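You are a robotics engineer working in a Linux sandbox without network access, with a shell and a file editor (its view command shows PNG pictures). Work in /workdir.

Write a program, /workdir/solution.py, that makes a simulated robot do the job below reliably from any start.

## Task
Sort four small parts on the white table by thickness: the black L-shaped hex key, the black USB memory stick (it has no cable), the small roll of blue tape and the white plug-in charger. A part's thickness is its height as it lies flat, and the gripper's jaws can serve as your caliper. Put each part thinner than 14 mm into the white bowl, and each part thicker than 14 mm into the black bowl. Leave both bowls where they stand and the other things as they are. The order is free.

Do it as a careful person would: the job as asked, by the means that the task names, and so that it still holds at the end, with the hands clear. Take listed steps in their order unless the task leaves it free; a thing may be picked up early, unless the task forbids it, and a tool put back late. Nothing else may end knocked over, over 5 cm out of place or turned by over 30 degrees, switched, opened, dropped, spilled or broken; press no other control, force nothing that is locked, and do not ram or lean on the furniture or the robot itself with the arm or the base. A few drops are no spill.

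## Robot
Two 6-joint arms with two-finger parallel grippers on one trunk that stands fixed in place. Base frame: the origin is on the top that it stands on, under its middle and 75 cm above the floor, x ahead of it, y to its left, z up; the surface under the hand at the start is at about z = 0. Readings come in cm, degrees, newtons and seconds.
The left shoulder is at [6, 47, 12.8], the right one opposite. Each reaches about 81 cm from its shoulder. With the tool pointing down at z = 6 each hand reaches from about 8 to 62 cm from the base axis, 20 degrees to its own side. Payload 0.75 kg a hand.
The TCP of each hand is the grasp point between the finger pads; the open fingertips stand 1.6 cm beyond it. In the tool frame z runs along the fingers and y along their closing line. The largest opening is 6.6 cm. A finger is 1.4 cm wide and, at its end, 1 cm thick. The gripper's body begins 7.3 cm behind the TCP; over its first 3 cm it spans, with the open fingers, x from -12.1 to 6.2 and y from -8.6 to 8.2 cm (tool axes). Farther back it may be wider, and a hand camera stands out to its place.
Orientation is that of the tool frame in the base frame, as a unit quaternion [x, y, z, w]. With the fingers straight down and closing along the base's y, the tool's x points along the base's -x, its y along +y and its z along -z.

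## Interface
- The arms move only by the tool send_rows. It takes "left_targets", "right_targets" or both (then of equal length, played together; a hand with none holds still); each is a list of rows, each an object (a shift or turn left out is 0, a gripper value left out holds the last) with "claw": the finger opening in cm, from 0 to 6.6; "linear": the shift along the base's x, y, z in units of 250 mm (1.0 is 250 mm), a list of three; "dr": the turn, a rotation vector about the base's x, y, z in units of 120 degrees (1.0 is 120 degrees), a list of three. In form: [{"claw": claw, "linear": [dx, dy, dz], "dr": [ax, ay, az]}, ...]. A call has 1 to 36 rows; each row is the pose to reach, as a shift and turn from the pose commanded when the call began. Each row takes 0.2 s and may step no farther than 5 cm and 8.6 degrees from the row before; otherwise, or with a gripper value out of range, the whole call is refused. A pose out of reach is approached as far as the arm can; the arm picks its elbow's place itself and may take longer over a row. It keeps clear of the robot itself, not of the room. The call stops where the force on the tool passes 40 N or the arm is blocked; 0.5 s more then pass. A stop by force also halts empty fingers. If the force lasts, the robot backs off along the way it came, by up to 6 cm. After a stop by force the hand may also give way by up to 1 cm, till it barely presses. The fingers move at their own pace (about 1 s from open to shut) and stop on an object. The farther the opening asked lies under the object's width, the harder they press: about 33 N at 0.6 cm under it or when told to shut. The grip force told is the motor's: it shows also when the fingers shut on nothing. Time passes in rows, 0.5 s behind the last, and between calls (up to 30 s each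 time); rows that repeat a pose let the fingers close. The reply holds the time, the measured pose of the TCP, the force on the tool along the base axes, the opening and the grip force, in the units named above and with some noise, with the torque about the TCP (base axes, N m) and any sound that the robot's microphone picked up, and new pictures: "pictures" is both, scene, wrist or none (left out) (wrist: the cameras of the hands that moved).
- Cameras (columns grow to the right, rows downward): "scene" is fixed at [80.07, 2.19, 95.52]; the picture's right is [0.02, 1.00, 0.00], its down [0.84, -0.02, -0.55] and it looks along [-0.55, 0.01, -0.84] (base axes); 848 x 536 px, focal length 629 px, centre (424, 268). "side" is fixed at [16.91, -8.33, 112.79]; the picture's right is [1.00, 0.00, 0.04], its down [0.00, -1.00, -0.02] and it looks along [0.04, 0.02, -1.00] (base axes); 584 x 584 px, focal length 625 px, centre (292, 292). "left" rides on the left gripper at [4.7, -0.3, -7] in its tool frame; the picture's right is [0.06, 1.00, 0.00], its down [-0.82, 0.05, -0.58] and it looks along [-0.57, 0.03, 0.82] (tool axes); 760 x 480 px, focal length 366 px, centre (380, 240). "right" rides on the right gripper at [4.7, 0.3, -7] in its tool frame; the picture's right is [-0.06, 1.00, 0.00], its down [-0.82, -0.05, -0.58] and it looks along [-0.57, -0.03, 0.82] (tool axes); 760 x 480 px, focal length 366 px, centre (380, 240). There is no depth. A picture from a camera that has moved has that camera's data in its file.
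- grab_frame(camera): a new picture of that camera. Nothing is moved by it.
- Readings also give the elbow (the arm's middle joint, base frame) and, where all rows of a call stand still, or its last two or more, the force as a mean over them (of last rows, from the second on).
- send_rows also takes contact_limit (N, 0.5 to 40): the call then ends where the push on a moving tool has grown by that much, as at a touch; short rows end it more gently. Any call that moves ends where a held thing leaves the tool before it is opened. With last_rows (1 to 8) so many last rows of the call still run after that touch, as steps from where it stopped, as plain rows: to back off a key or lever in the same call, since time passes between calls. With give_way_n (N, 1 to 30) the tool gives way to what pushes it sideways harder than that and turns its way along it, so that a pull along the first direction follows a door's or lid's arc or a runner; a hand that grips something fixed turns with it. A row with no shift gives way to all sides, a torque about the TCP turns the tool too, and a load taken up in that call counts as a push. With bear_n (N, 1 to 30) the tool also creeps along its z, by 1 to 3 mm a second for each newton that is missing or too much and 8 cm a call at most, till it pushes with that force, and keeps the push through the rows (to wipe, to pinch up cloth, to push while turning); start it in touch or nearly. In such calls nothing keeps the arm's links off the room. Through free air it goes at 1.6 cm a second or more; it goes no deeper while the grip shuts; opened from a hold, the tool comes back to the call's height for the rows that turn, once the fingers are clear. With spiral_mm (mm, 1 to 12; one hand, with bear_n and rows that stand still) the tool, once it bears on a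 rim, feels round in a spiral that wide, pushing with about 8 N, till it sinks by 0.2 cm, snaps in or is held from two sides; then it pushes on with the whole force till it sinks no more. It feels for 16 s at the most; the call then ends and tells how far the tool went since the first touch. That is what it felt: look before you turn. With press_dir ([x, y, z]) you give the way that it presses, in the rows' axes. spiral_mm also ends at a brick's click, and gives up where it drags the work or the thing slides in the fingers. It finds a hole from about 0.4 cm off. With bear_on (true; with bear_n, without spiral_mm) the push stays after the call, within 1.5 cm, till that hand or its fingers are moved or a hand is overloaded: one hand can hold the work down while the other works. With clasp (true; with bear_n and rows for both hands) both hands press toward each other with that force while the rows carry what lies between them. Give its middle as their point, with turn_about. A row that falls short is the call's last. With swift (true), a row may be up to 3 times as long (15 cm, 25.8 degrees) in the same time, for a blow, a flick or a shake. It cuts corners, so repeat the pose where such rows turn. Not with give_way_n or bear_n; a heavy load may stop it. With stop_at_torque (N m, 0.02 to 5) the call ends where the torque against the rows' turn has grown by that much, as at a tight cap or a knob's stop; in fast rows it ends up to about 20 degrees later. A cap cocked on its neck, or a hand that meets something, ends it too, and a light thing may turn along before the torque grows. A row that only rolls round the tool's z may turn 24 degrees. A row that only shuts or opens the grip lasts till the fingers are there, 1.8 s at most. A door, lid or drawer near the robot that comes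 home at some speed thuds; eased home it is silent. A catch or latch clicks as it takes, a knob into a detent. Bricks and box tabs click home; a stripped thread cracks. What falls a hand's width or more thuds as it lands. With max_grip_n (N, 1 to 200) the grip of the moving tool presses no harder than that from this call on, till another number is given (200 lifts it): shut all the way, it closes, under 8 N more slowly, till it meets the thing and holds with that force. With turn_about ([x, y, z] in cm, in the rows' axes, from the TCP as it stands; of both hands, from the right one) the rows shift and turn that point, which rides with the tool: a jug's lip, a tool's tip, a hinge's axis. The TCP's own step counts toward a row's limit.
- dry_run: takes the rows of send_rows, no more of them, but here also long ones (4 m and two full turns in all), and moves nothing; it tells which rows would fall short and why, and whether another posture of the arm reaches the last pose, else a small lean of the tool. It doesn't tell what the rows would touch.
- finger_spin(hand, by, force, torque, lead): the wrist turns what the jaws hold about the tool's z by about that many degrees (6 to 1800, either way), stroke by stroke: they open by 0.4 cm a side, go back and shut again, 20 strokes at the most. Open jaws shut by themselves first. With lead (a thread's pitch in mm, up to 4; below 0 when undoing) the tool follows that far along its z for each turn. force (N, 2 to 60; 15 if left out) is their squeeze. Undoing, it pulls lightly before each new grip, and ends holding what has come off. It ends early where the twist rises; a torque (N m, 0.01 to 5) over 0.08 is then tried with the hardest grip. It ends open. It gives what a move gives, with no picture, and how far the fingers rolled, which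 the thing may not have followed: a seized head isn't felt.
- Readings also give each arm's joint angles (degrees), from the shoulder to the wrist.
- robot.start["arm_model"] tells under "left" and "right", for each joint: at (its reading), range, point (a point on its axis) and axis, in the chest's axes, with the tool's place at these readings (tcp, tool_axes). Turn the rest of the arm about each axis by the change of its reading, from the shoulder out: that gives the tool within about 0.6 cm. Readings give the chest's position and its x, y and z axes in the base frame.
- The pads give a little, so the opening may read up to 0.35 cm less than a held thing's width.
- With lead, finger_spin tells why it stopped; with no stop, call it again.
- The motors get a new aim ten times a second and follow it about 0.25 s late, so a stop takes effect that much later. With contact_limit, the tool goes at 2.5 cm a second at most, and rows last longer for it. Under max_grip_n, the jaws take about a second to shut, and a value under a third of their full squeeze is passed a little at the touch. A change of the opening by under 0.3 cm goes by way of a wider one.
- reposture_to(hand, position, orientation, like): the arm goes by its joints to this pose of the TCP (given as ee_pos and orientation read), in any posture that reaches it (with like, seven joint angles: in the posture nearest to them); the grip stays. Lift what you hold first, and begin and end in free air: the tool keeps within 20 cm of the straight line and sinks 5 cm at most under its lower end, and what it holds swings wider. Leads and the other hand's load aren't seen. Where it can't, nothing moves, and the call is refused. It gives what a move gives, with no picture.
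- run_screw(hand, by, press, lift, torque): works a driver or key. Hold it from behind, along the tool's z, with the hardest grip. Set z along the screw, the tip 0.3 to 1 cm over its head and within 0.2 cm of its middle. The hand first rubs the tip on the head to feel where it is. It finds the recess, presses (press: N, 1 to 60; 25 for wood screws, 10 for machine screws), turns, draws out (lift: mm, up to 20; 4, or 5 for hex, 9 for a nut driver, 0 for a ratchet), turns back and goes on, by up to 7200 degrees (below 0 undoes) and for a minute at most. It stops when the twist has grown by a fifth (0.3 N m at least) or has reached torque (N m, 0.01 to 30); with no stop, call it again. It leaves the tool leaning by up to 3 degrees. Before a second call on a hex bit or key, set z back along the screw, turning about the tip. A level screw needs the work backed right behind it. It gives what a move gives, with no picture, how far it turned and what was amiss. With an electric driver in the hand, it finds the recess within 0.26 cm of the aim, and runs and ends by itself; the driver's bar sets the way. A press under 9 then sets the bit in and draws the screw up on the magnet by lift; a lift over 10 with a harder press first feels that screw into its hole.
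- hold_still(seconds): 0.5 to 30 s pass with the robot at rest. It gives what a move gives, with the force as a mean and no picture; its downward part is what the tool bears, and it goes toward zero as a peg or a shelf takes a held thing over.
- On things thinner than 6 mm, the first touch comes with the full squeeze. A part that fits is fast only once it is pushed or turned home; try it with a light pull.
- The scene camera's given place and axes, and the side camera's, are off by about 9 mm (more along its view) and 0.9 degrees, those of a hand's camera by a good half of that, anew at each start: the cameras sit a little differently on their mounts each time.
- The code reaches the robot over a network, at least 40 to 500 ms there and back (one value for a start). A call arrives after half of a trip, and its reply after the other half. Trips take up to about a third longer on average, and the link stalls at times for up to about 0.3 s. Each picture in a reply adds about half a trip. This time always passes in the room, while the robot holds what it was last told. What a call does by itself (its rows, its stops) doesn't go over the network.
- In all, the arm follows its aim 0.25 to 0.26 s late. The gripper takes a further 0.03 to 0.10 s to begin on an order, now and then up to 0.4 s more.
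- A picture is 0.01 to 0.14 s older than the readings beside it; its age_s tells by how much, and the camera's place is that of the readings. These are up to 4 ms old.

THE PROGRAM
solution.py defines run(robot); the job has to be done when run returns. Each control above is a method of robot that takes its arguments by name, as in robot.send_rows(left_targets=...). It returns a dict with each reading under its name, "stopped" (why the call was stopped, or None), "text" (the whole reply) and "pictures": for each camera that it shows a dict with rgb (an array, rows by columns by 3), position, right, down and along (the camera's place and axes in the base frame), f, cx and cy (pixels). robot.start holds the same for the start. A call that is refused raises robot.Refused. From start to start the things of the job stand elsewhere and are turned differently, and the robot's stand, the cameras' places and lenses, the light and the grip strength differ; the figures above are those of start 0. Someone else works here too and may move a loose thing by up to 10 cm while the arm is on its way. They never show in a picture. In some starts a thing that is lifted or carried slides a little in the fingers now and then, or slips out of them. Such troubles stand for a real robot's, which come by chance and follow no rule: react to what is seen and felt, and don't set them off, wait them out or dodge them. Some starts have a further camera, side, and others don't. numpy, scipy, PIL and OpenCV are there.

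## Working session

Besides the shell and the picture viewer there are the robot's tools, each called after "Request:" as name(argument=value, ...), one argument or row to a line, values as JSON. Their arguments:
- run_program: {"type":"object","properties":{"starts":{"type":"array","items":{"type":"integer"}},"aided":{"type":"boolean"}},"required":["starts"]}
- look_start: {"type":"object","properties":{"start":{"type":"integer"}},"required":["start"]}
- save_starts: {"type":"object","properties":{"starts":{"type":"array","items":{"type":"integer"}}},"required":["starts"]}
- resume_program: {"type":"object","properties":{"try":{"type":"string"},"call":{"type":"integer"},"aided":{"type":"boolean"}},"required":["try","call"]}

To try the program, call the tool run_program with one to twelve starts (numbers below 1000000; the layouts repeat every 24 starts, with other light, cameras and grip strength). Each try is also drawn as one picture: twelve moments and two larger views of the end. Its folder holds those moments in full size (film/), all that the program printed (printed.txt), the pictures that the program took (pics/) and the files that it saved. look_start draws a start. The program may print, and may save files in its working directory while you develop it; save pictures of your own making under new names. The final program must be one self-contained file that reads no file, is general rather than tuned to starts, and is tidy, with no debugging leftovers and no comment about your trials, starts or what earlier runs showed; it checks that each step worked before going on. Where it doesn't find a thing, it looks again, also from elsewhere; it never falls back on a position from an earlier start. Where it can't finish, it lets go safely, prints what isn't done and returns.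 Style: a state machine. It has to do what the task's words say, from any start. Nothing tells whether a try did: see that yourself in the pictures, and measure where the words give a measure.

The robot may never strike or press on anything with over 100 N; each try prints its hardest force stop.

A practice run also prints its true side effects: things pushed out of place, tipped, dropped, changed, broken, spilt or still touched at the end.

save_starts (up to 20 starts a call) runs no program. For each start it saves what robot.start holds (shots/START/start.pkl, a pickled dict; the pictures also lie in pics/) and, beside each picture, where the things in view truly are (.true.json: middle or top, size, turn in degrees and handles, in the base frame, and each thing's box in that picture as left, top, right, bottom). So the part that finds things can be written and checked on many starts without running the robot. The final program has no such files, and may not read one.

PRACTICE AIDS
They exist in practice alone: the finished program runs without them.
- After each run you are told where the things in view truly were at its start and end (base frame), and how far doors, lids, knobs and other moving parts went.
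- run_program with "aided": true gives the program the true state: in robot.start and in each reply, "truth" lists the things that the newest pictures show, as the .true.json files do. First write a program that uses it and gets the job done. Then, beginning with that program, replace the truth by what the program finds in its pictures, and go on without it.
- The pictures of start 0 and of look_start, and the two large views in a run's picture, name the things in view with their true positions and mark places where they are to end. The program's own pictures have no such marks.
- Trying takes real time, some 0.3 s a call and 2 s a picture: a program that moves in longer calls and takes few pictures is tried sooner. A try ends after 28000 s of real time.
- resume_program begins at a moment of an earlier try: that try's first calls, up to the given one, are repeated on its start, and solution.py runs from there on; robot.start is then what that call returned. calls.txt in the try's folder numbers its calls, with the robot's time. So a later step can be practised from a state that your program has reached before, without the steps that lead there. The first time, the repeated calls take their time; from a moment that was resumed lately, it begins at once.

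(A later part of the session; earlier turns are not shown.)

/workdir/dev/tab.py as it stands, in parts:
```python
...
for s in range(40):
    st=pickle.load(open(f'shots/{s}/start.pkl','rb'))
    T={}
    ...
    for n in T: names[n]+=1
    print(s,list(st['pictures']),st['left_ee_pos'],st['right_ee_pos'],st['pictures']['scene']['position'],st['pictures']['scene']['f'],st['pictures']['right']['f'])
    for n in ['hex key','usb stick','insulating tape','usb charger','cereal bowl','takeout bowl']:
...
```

View /workdir/dev/m0.jpg

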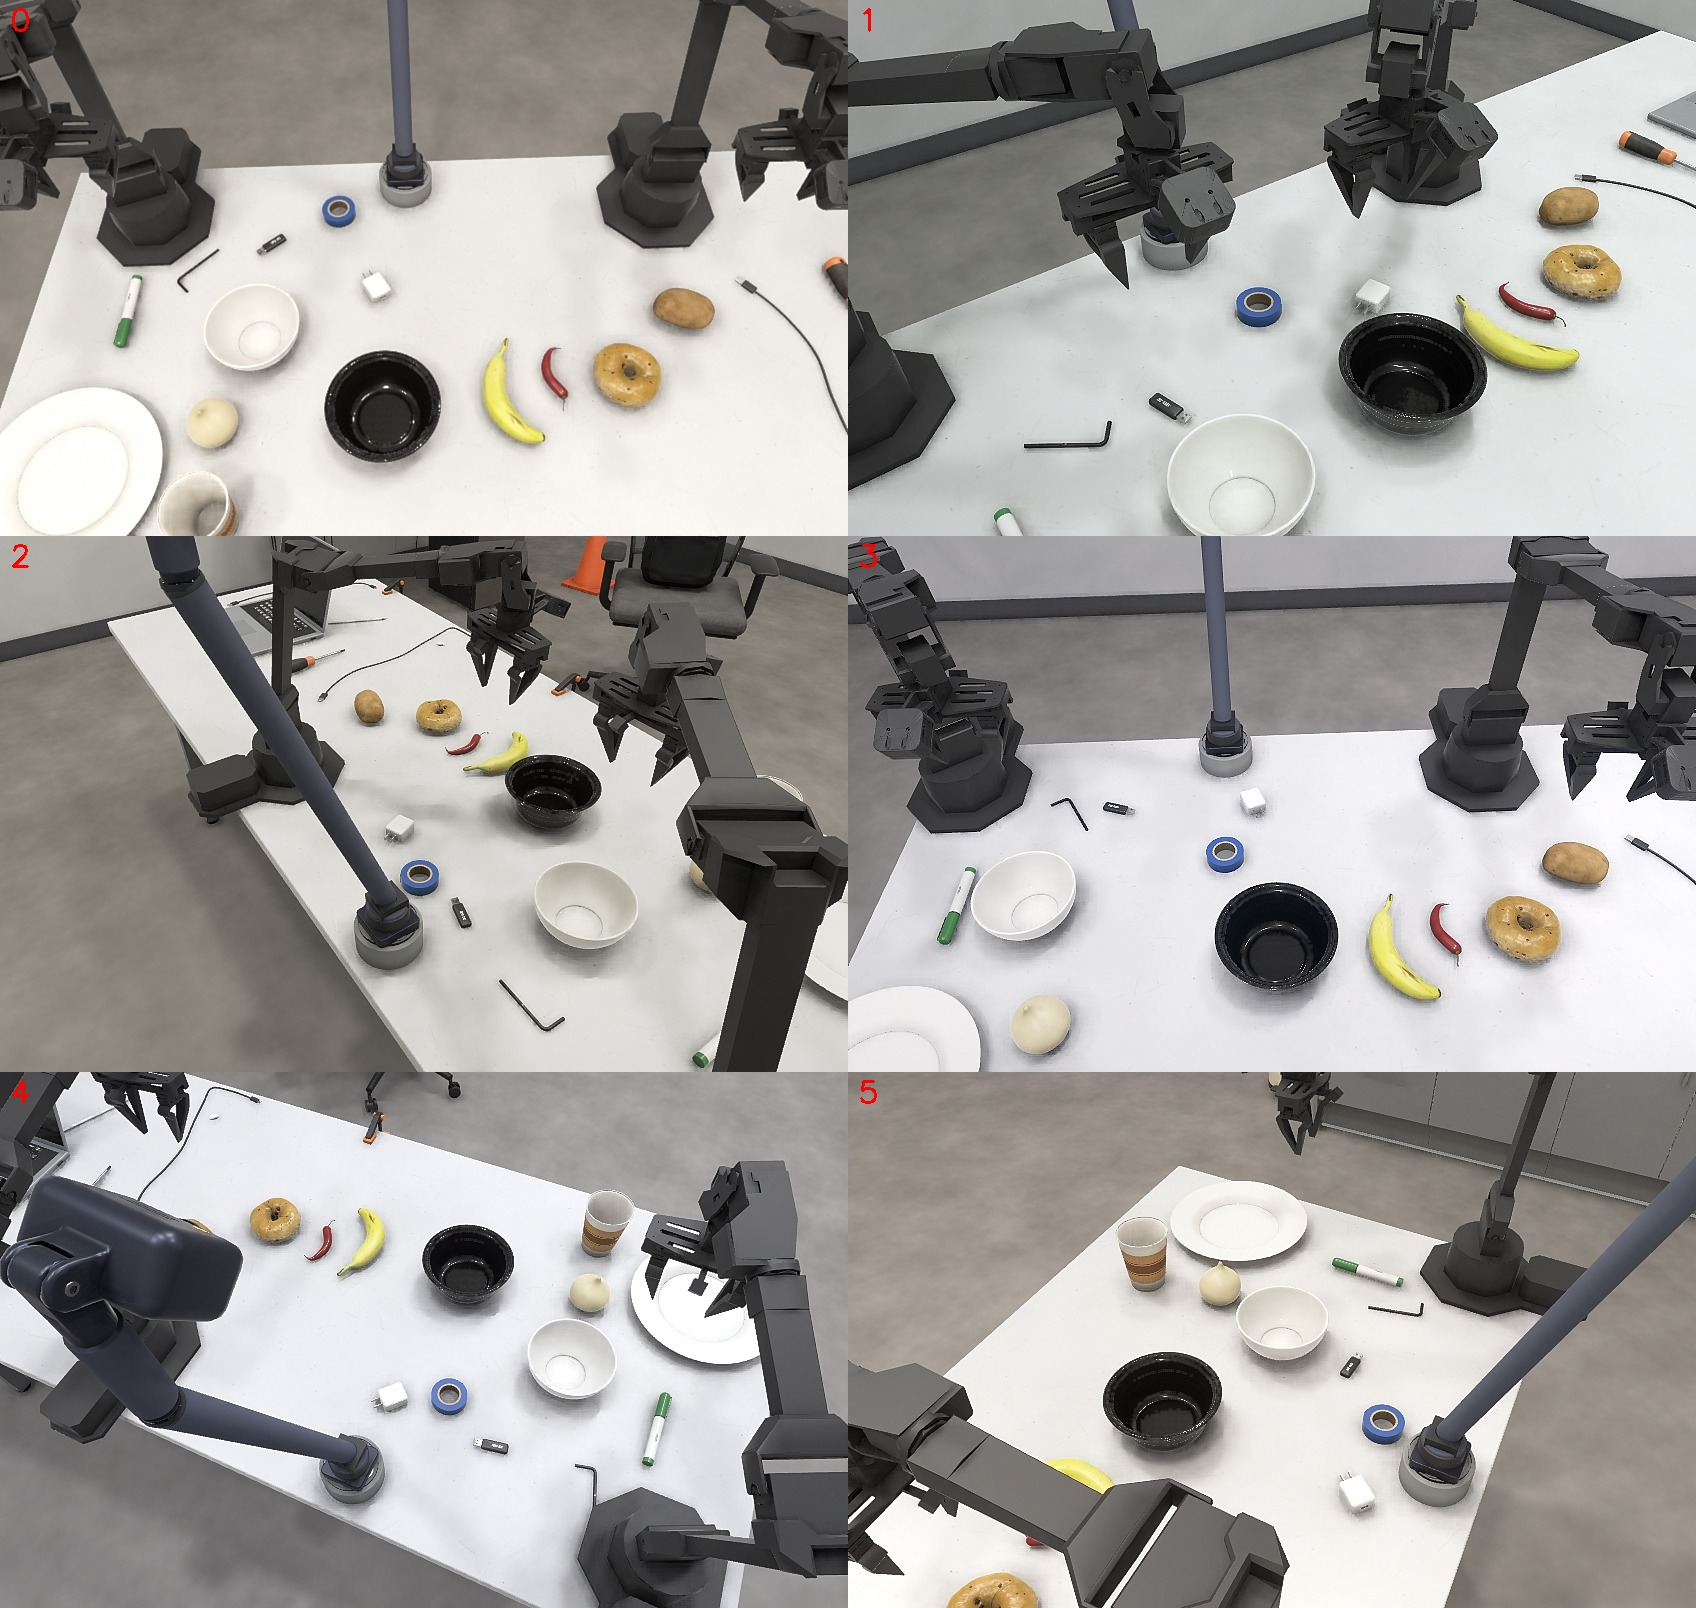

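View /workdir/dev/m1.jpg

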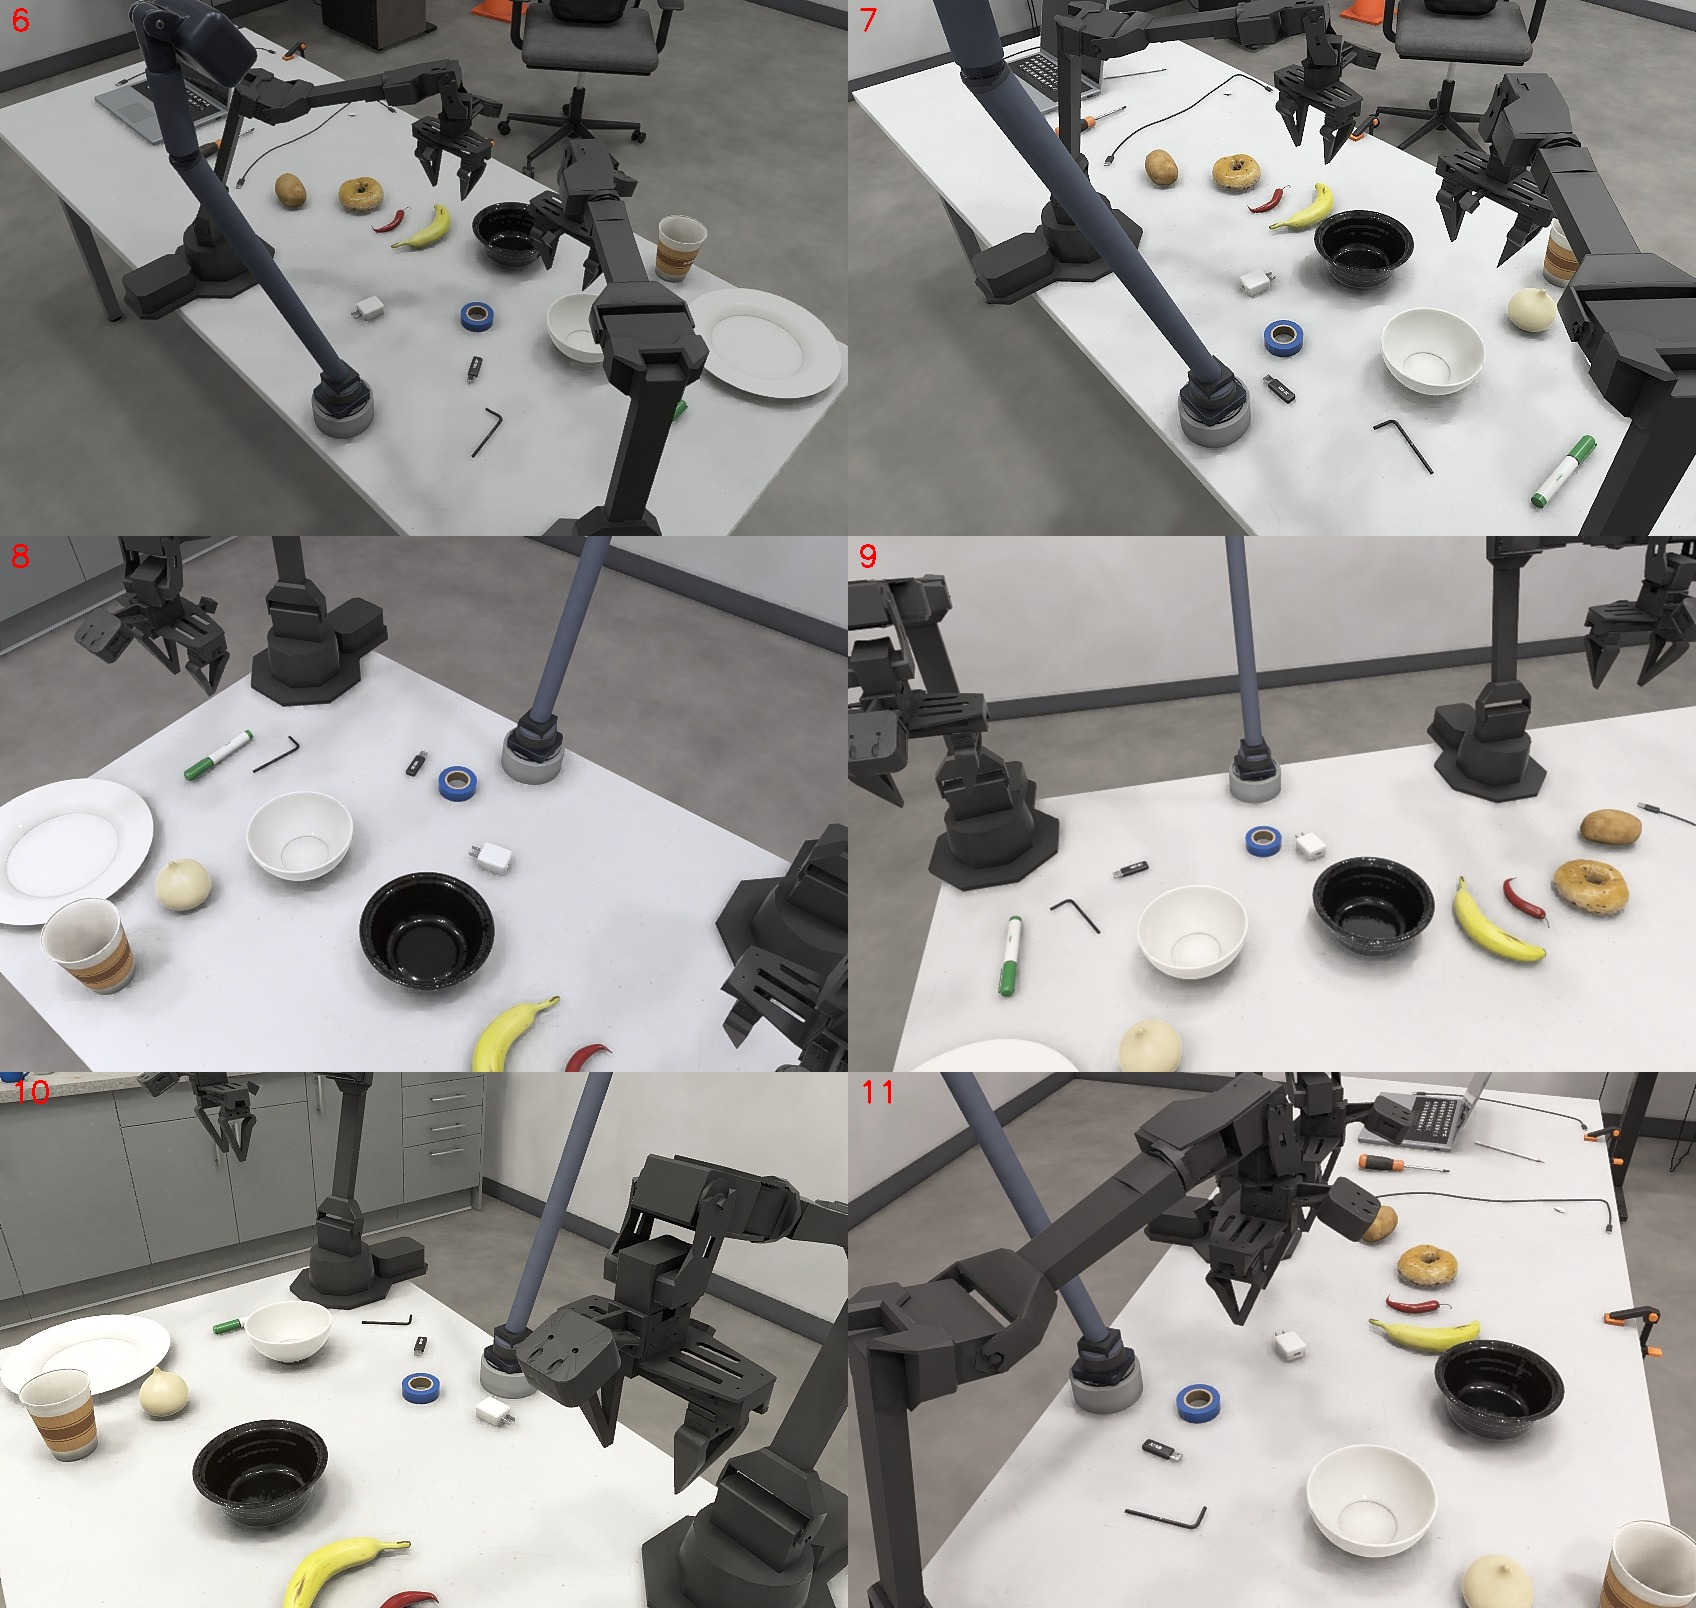

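View /workdir/dev/m2.jpg

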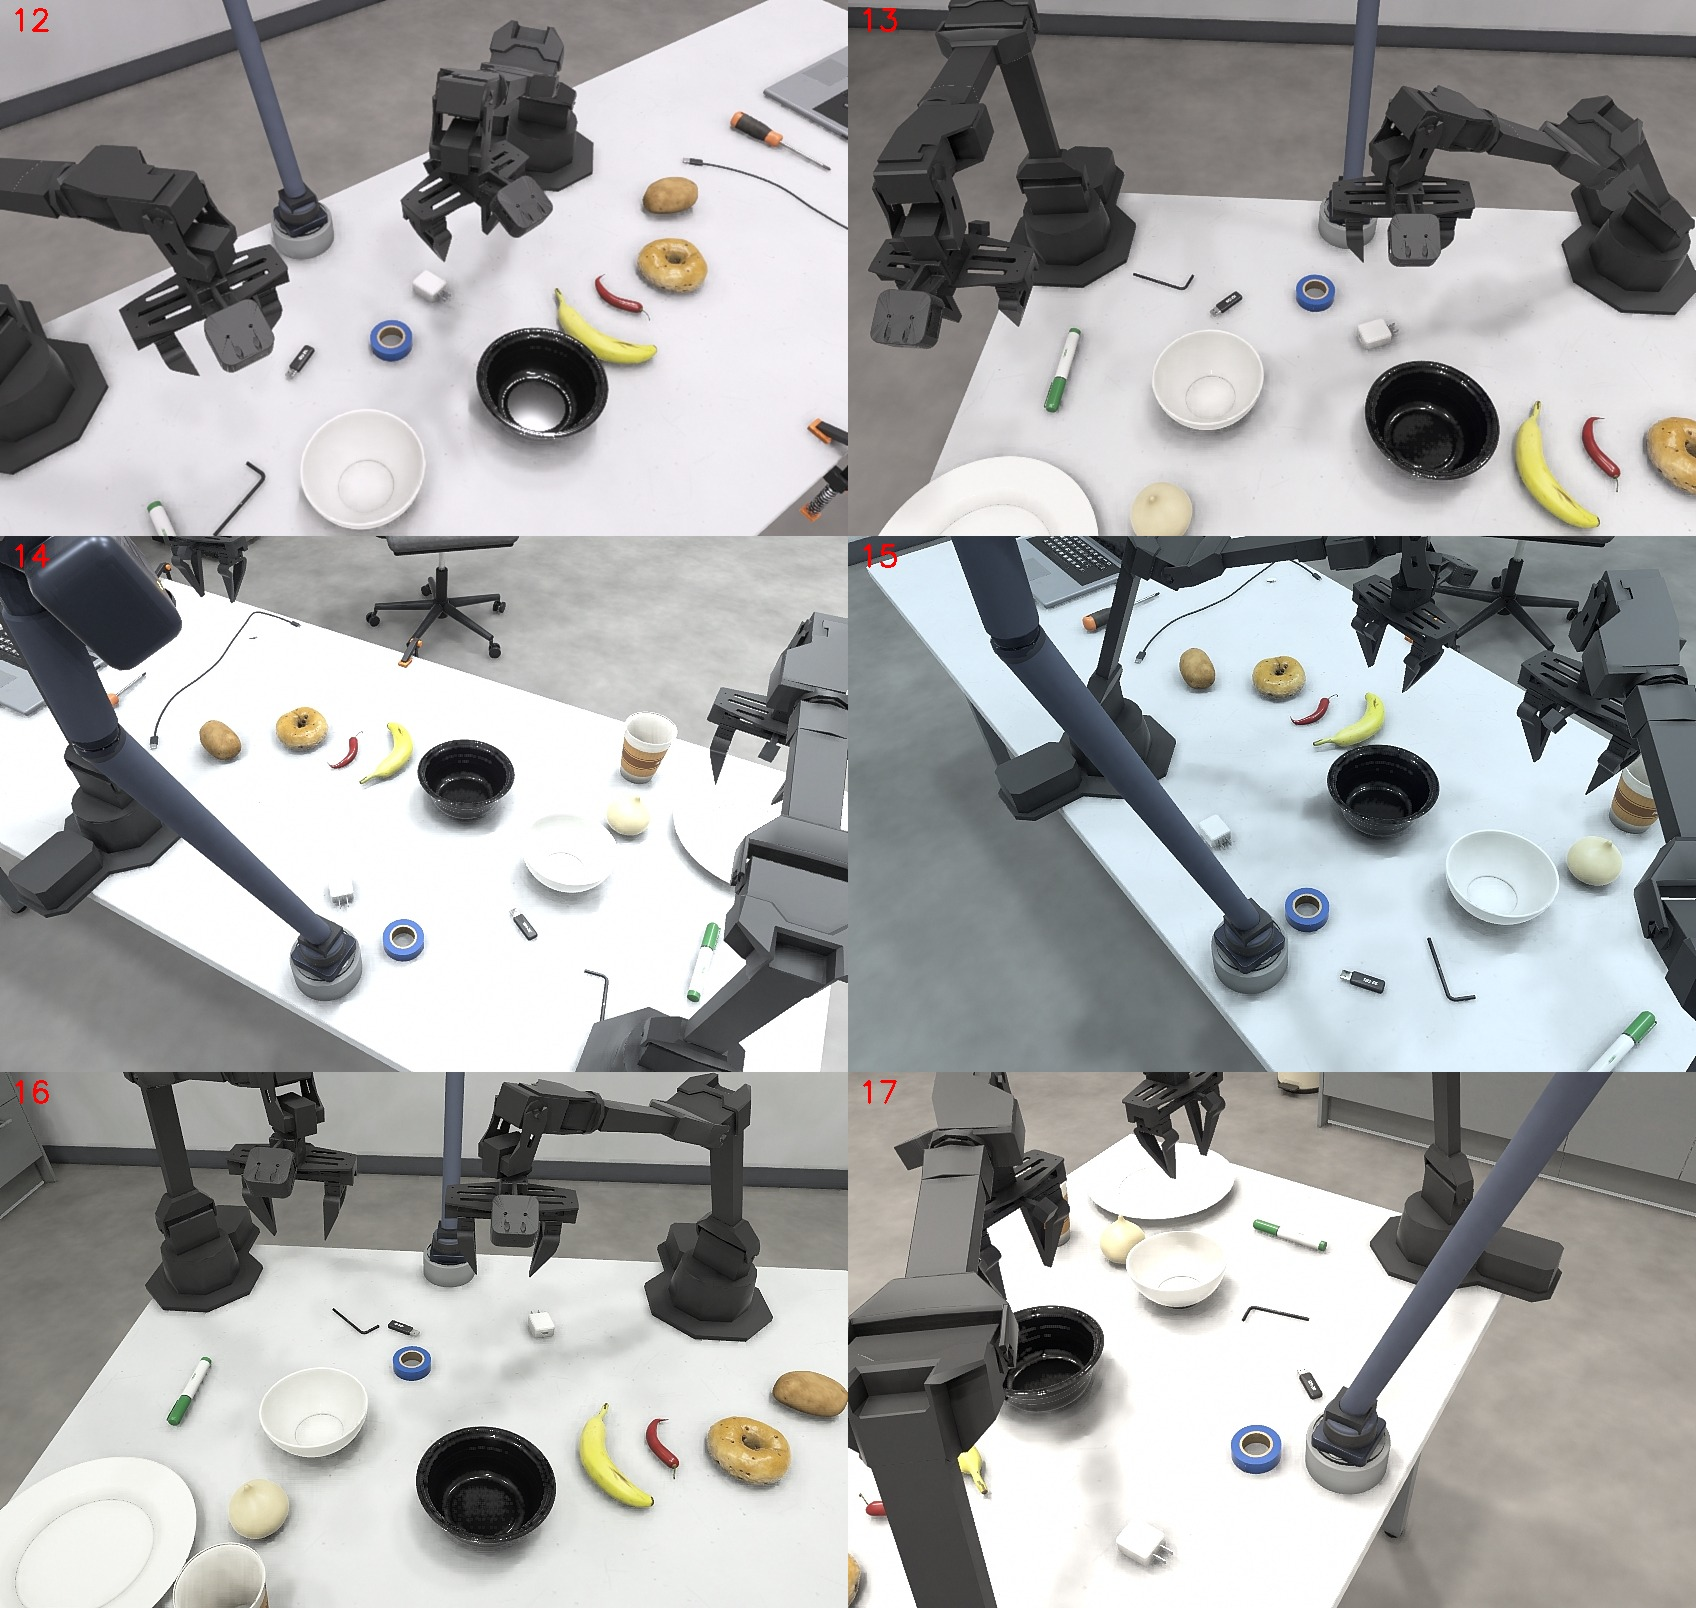

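View /workdir/dev/m3.jpg

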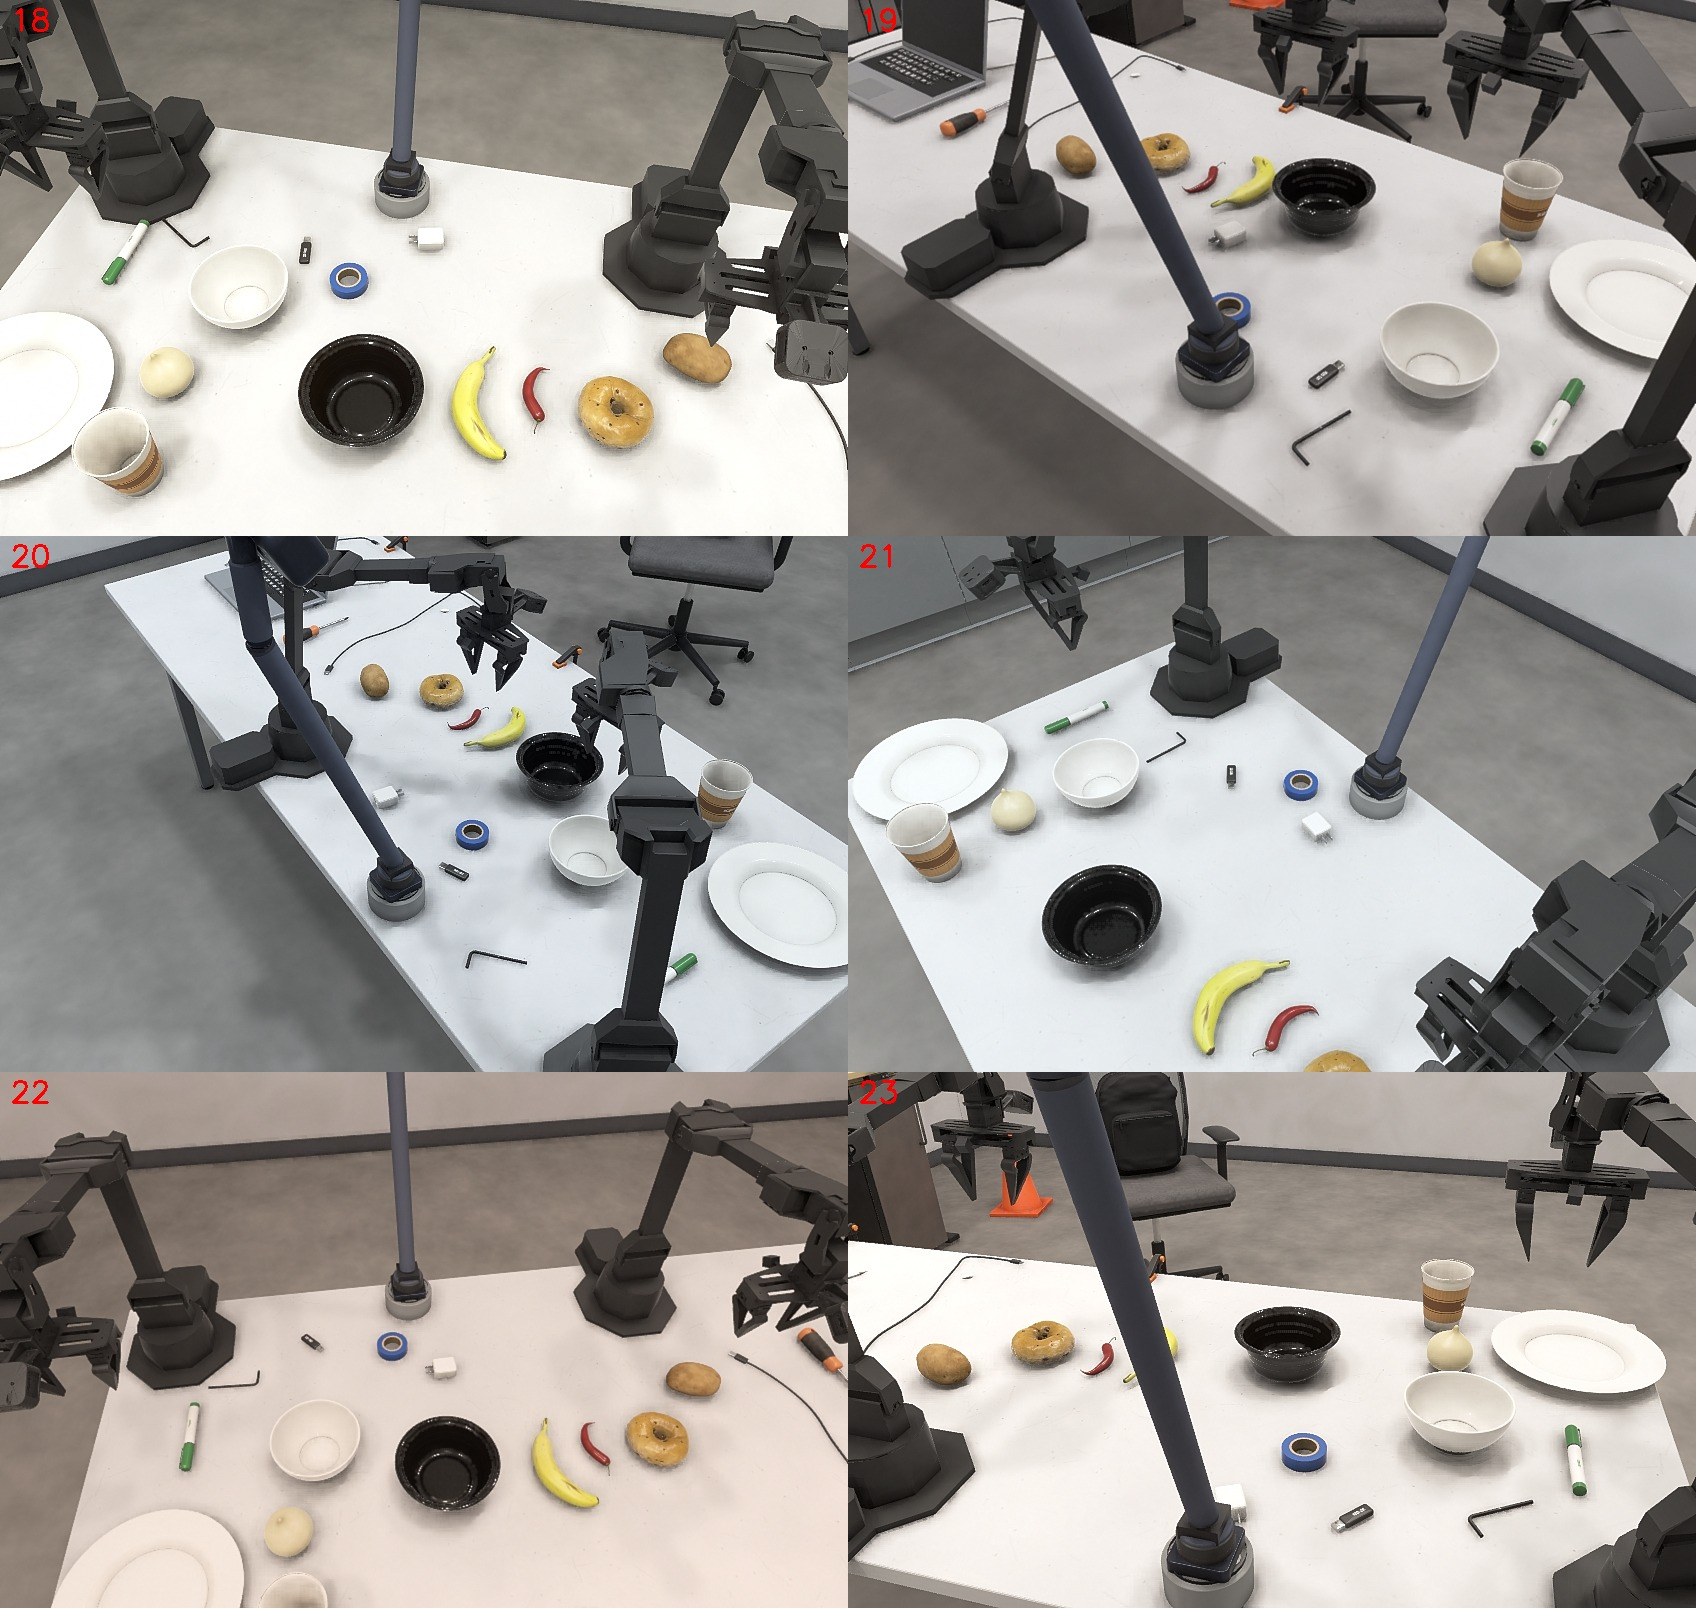

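```bash
cd /workdir; cat > dev/mont2.py <<'E'
import pickle,cv2,numpy as np,sys
ims=[]
for s in range(12):
    st=pickle.load(open(f'shots/{s}/start.pkl','rb'))
    p=st['pictures']['side']
    im=p['rgb'][:,:,::-1].copy()
    im=cv2.resize(im,(480,480),interpolation=cv2.INTER_AREA)
    cv2.putText(im,str(s),(10,30),0,1,(0,0,255),2)
    ims.append(im)
cv2.imwrite(f'dev/m0.jpg',np.vstack([np.hstack(ims[i:i+4]) for i in (0,4,8)]),[1,92])
for s in range(40):
    st=pickle.load(open(f'shots/{s}/start.pkl','rb'))
    p=st['pictures']['side']
    print(s,p['position'],p['along'],p['f'],p['rgb'].shape, st['pictures']['scene']['rgb'].shape,st['chest position'], st['arm_model']['right']['point'][0])
E
python3 dev/mont2.py
```

```text
0 [ 16.91  -8.33 112.79] [ 0.0368  0.0153 -0.9992] 625.3 (584, 584, 3) (536, 848, 3) [-0.0, -0.02, 12.82] [6.0, -47.0, -4.8]
1 [16.56  3.61 99.8 ] [ 0.0616 -0.0807 -0.9948] 556.8 (584, 584, 3) (536, 848, 3) [-0.01, 0.02, 12.8] [6.0, -47.0, -4.8]
2 [ 14.14 -11.12 102.96] [ 0.0012  0.1325 -0.9912] 597.7 (584, 584, 3) (536, 848, 3) [0.01, 0.01, 12.8] [6.0, -47.0, -4.8]
3 [ 27.93  10.6  111.01] [-0.0619 -0.1319 -0.9893] 550.9 (584, 584, 3) (536, 848, 3) [0.01, -0.01, 12.81] [6.0, -47.0, -4.8]
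4 [ 42.42  34.76 105.86] [-0.2599 -0.3701 -0.8919] 738.3 (584, 584, 3) (536, 848, 3) [0.01, 0.02, 12.79] [6.0, -47.0, -4.8]
5 [ 47.37 -11.57 104.72] [-0.3668  0.1046 -0.9244] 677.4 (584, 584, 3) (536, 848, 3) [0.02, 0.03, 12.77] [6.0, -47.0, -4.8]
6 [ 38.95  -0.89 107.99] [-0.144  -0.0058 -0.9896] 569.3 (584, 584, 3) (536, 848, 3) [0.02, 0.01, 12.79] [6.0, -47.0, -4.8]
7 [ 18.49  20.76 136.79] [-0.0403 -0.1705 -0.9845] 802.3 (584, 584, 3) (536, 848, 3) [-0.01, 0.0, 12.81] [6.0, -47.0, -4.8]
8 [ -9.82 -16.43 104.44] [ 0.3521  0.1495 -0.9239] 607.4 (584, 584, 3) (536, 848, 3) [-0.0, -0.02, 12.79] [6.0, -47.0, -4.8]
9 [ 30.85  -3.67 111.4 ] [-0.088  -0.0347 -0.9955] 667.3 (584, 584, 3) (536, 848, 3) [0.02, 0.01, 12.8] [6.0, -47.0, -4.8]
10 [-17.75 -11.87 139.  ] [ 0.2794  0.0798 -0.9568] 648.0 (584, 584, 3) (536, 848, 3) [0.02, -0.01, 12.83] [6.0, -47.0, -4.8]
11 [ 10.89 -17.12 141.68] [ 0.0815  0.1496 -0.9854] 802.3 (584, 584, 3) (536, 848, 3) [-0.01, -0.02, 12.81] [6.0, -47.0, -4.8]
12 [ 10.31   2.24 140.37] [ 0.1097 -0.0109 -0.9939] 802.3 (584, 584, 3) (536, 848, 3) [0.0, -0.01, 12.8] [6.0, -47.0, -4.8]
13 [ 23.97 -36.27 105.19] [-0.0725  0.3389 -0.938 ] 686.7 (584, 584, 3) (536, 848, 3) [0.01, -0.0, 12.79] [6.0, -47.0, -4.8]
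14 [ 31.66  10.36 112.1 ] [-0.1467 -0.1169 -0.9822] 638.0 (584, 584, 3) (536, 848, 3) [-0.02, 0.01, 12.81] [6.0, -47.0, -4.8]
15 [-7.14 22.07 96.79] [ 0.2094 -0.2418 -0.9475] 522.6 (584, 584, 3) (536, 848, 3) [-0.01, -0.02, 12.8] [6.0, -47.0, -4.8]
16 [ 11.18 -33.58 138.15] [ 0.0671  0.2776 -0.9583] 802.3 (584, 584, 3) (536, 848, 3) [-0.01, -0.0, 12.8] [6.0, -47.0, -4.8]
17 [ -2.03 -14.68 101.53] [ 0.1622  0.2333 -0.9588] 643.5 (584, 584, 3) (536, 848, 3) [-0.0, -0.01, 12.8] [6.0, -47.0, -4.8]
18 [-12.58  -7.44 106.7 ] [ 0.3439  0.0724 -0.9362] 530.5 (584, 584, 3) (536, 848, 3) [0.02, 0.01, 12.79] [6.0, -47.0, -4.8]
19 [ -5.     5.95 107.1 ] [ 0.2047 -0.1056 -0.9731] 754.7 (584, 584, 3) (536, 848, 3) [-0.0, -0.03, 12.83] [6.0, -47.0, -4.8]
20 [-22.61 -20.93 133.52] [ 0.2469  0.2123 -0.9455] 782.9 (584, 584, 3) (536, 848, 3) [0.01, 0.01, 12.8] [6.0, -47.0, -4.8]
21 [ 37.24 -16.59 107.7 ] [-0.1203  0.1471 -0.9818] 606.3 (584, 584, 3) (536, 848, 3) [-0.01, 0.0, 12.8] [6.0, -47.0, -4.8]
22 [  9.99  13.6  113.95] [ 0.1206 -0.0602 -0.9909] 474.5 (584, 584, 3) (536, 848, 3) [0.01, 0.0, 12.8] [6.0, -47.0, -4.8]
23 [ 19.35  31.19 107.08] [ 0.007  -0.4316 -0.902 ] 626.4 (584, 584, 3) (536, 848, 3) [-0.0, 0.02, 12.8] [6.0, -47.0, -4.8]
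24 [ 21.32  -9.83 112.82] [ 0.0099 -0.0329 -0.9994] 704.3 (584, 584, 3) (536, 848, 3) [0.01, -0.02, 12.8] [6.0, -47.0, -4.8]
25 [ 15.6   -4.77 100.24] [ 0.0651  0.0216 -0.9976] 588.6 (584, 584, 3) (536, 848, 3) [-0.01, -0.01, 12.78] [6.0, -47.0, -4.8]
26 [  4.93  -8.73 102.4 ] [ 0.0498  0.1385 -0.9891] 571.0 (584, 584, 3) (536, 848, 3) [-0.0, -0.0, 12.81] [6.0, -47.0, -4.8]
27 [ -1.82  19.09 105.09] [ 0.2629 -0.0934 -0.9603] 485.8 (584, 584, 3) (536, 848, 3) [-0.0, 0.0, 12.81] [6.0, -47.0, -4.8]
28 [ 28.51  18.03 110.38] [-0.138  -0.2441 -0.9599] 723.2 (584, 584, 3) (536, 848, 3) [0.01, 0.0, 12.8] [6.0, -47.0, -4.8]
29 [ 35.81  13.94 110.49] [-0.1769 -0.1125 -0.9778] 614.7 (584, 584, 3) (536, 848, 3) [0.01, 0.01, 12.8] [6.0, -47.0, -4.8]
30 [ 40.17  -5.93 107.81] [-0.2111  0.1012 -0.9722] 677.2 (584, 584, 3) (536, 848, 3) [0.01, 0.01, 12.8] [6.0, -47.0, -4.8]
31 [  6.19  22.59 135.89] [ 0.0945 -0.1873 -0.9777] 802.3 (584, 584, 3) (536, 848, 3) [0.0, -0.0, 12.79] [6.0, -47.0, -4.8]
32 [  7.12  13.13 110.4 ] [ 0.1631 -0.0501 -0.9853] 494.9 (584, 584, 3) (536, 848, 3) [0.01, 0.02, 12.79] [6.0, -47.0, -4.8]
33 [ 13.48  15.41 137.74] [ 0.081  -0.1676 -0.9825] 802.3 (584, 584, 3) (536, 848, 3) [0.01, -0.01, 12.81] [6.0, -47.0, -4.8]
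34 [-19.09  -9.98 139.18] [ 0.2864  0.0765 -0.9551] 666.9 (584, 584, 3) (536, 848, 3) [0.01, -0.01, 12.8] [6.0, -47.0, -4.8]
35 [ 15.58  27.98 103.31] [ 0.0989 -0.3268 -0.9399] 518.9 (584, 584, 3) (536, 848, 3) [0.0, -0.0, 12.79] [6.0, -47.0, -4.8]
36 [ -4.87  20.74 134.25] [ 0.2559 -0.1641 -0.9527] 802.3 (584, 584, 3) (536, 848, 3) [-0.0, -0.01, 12.79] [6.0, -47.0, -4.8]
37 [ 30.89 -32.   102.34] [-0.1427  0.3153 -0.9382] 622.2 (584, 584, 3) (536, 848, 3) [-0.01, -0.0, 12.82] [6.0, -47.0, -4.8]
38 [ -9.92  -5.62 108.61] [ 0.3227  0.0163 -0.9464] 454.9 (584, 584, 3) (536, 848, 3) [-0.01, -0.01, 12.79] [6.0, -47.0, -4.8]
39 [  7.44   7.94 101.98] [ 0.0474 -0.0493 -0.9977] 528.8 (584, 584, 3) (536, 848, 3) [0.03, -0.01, 12.81] [6.0, -47.0, -4.8]
```

View /workdir/dev/m0.jpg

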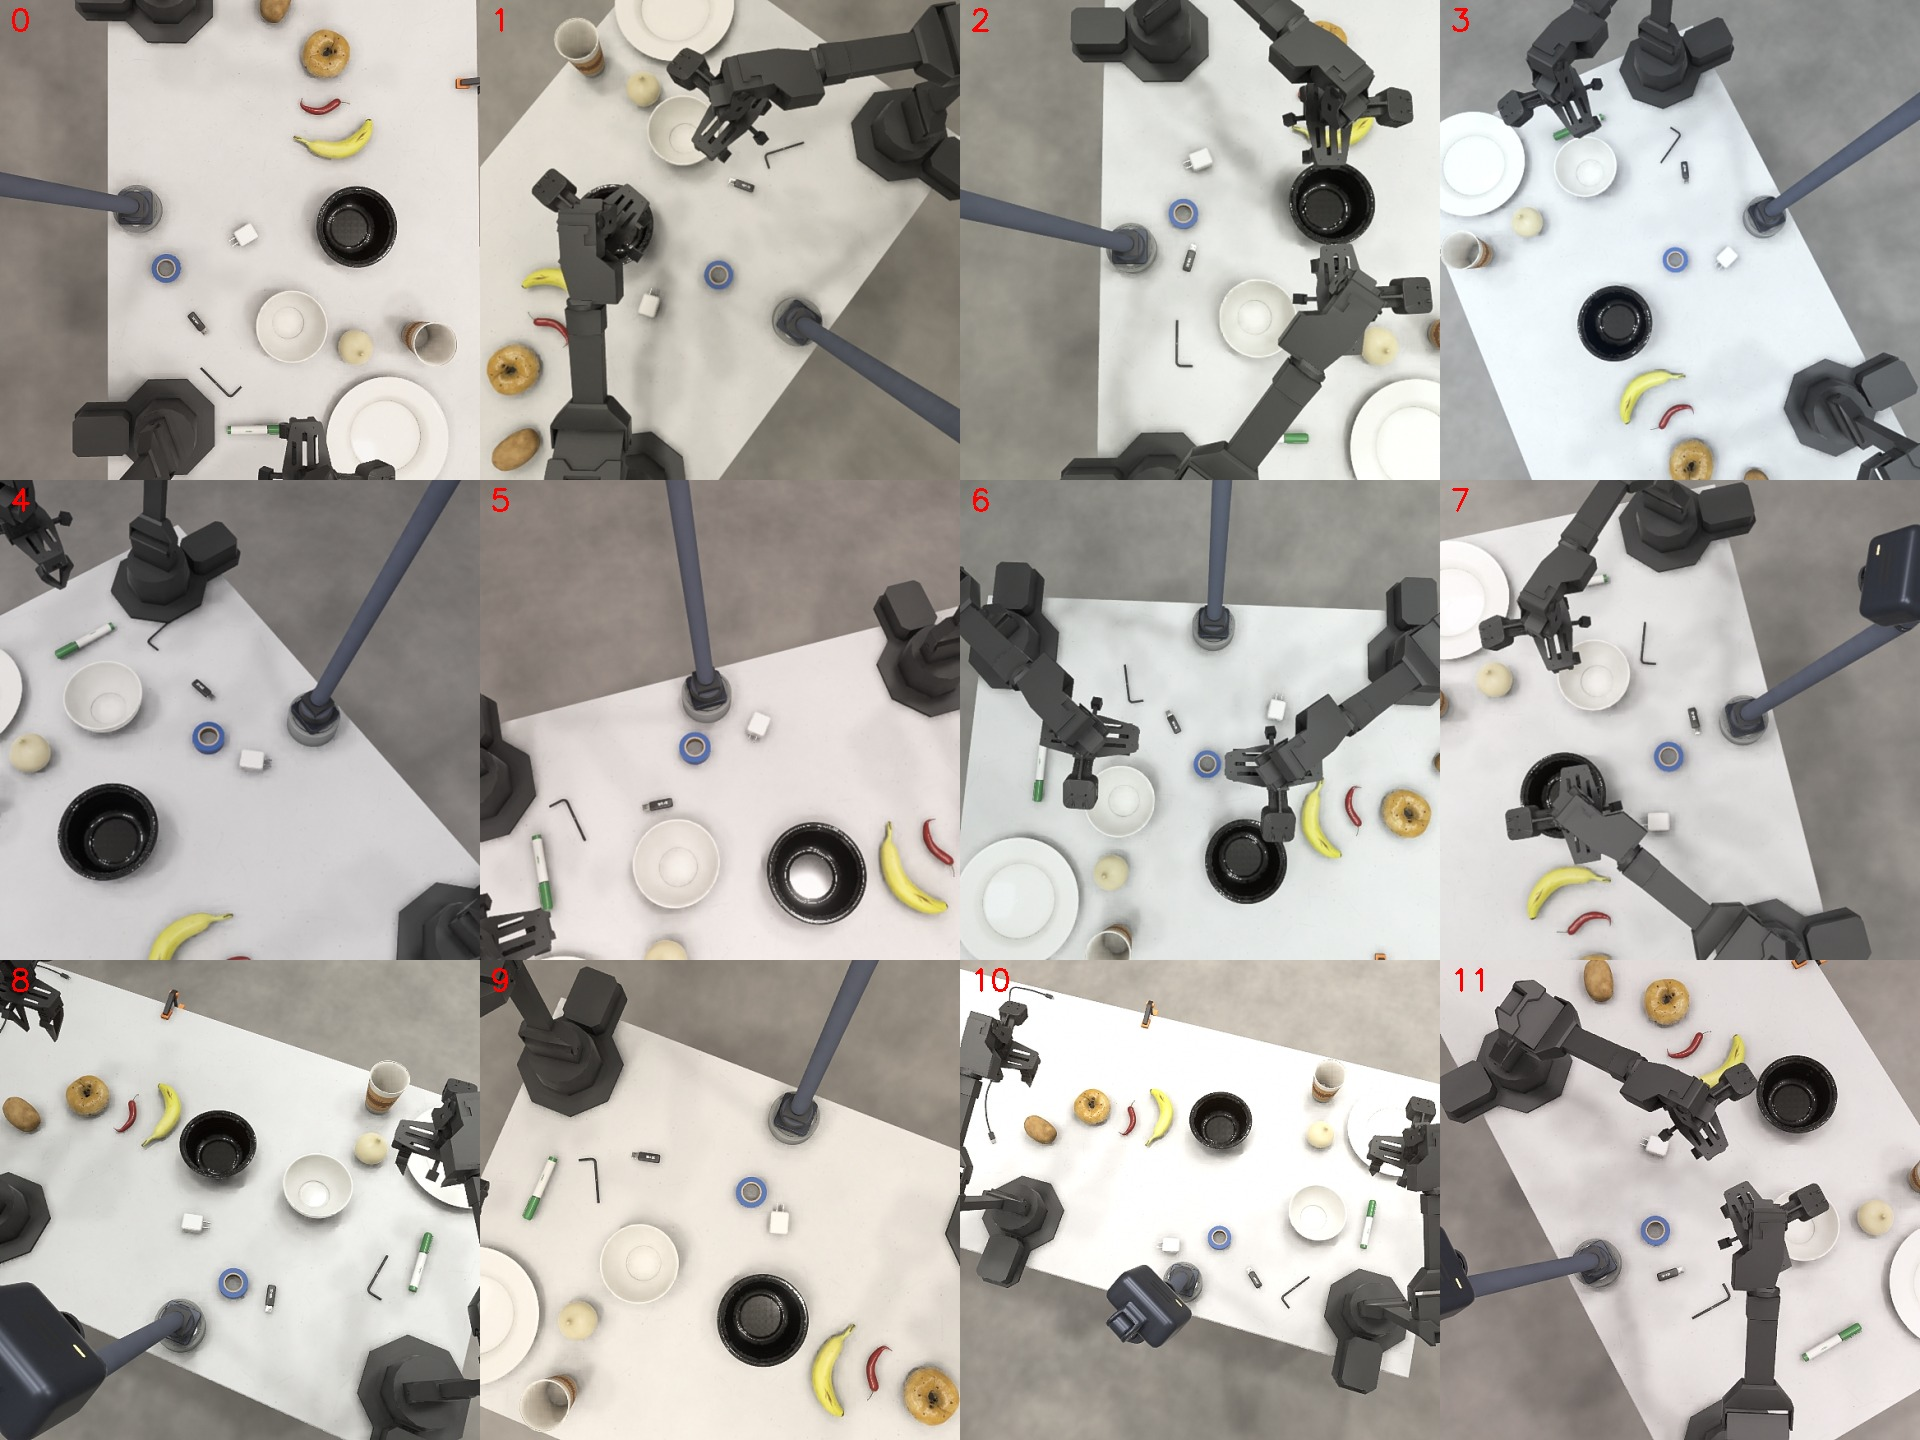

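```bash
cd /workdir; cat > dev/base.py <<'E'
import numpy as np, pickle, time
from scipy.spatial.transform import Rotation as Rot
def down(yaw):
    return Rot.from_euler('z',yaw,degrees=True)*Rot.from_quat([0,1,0,0])
class A:
    def __init__(s,robot,h):
        s.r=robot; s.h=h; s.last=robot.start; s.log=[]
    @property
    def p(s): return np.array(s.last[s.h+'_ee_pos'])
    @property
    def R(s): return Rot.from_quat(s.last[s.h+'_orientation'])
    def rows(s,d,rv,claw=None,step=4.0,hold=2):
        d=np.array(d,float); rv=np.array(rv,float)
        n=int(max(1,np.ceil(np.linalg.norm(d)/step),np.ceil(np.degrees(np.linalg.norm(rv))/8)))
        rows=[]
        for i in list(range(1,n+1))+[n]*hold:
            r={'linear':list(d*i/n/25),'dr':list(np.degrees(rv)*i/n/120)}
            if claw is not None: r['claw']=claw
            rows.append(r)
        return rows
    def shift(s,d,rv=(0,0,0),claw=None,step=4.0,hold=2,tag='',**k):
        s.last=s.r.send_rows(**{s.h+'_targets':s.rows(d,rv,claw,step,hold)},**k)
        L=s.last; h=s.h
        print(tag,'d',np.round(d,2),'t',L['time_s'],L[h+'_ee_pos'],np.round((s.R*down(0).inv()).as_euler('xyz',degrees=True),1),'F',L[h+'_force'],'gap',L[h+'_finger_gap'],L[h+'_grasp_force'],L['stopped'])
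        s.log.append((tag,{a:b for a,b in L.items()}))
        return L
    def go(s,p,R,**k):
        return s.shift(np.array(p)-s.p,(R*s.R.inv()).as_rotvec(),**k)
E
cat dev/base.py > solution.py; cat >> solution.py <<'E'
def run(robot):
    a=A(robot,'right')
    print([k for k in dir(robot) if not k.startswith('_')])
    for p,y in [((10,-2,2),0),((10,-2,2),90),((10,-2,2),180),((10,-2,2),-90),((13,22,2),0),((13,22,2),70),((6,-29,2),0),((6,-29,2),90),((12,-35,2),0),((12,-35,2),90),((54,10,8),50)]:
        d=np.array(p)-a.p; rv=(down(y)*a.R.inv()).as_rotvec()
        r=robot.dry_run(right_targets=[{'linear':list(d/25),'dr':list(np.degrees(rv)/120)}])
        print(p,y,{k:v for k,v in r.items() if k!='pictures'})
    a.go((22,-15,22),down(0),pictures='wrist',tag='hi')
    print(a.last['text']); print(a.last.keys())
    a.go((22,-15,22),down(0),tag='hi2')
    a.go((15,-15,15),down(0),pictures='wrist',tag='mid')
    a.go((15,-15,15),down(0),tag='mid2')
    a.go((15,-15,8),down(0),pictures='wrist',tag='low',claw=0)
    a.go((15,-15,4),down(0),tag='low2')
    for i in range(12):
        a.shift((0,0,-0.4),tag='dn')
    a.shift((0,0,0),tag='st',pictures='both')
    for i in range(8):
        a.shift((0,0,0.4),tag='up')
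    a.go((15,-15,5),down(0),tag='low2')
    for lim in (3,6,10):
        a.shift((0,0,-6),step=0.4,contact_limit=lim,tag='cl%d'%lim)
        print(a.last['text'])
        a.shift((0,0,0),tag='st')
        a.shift((0,0,3),tag='up')
    a.go((15,-15,20),down(0),claw=6.6,tag='end')
    pickle.dump(a.log,open('log.pkl','wb'))
E
```

```text
(no output)
```

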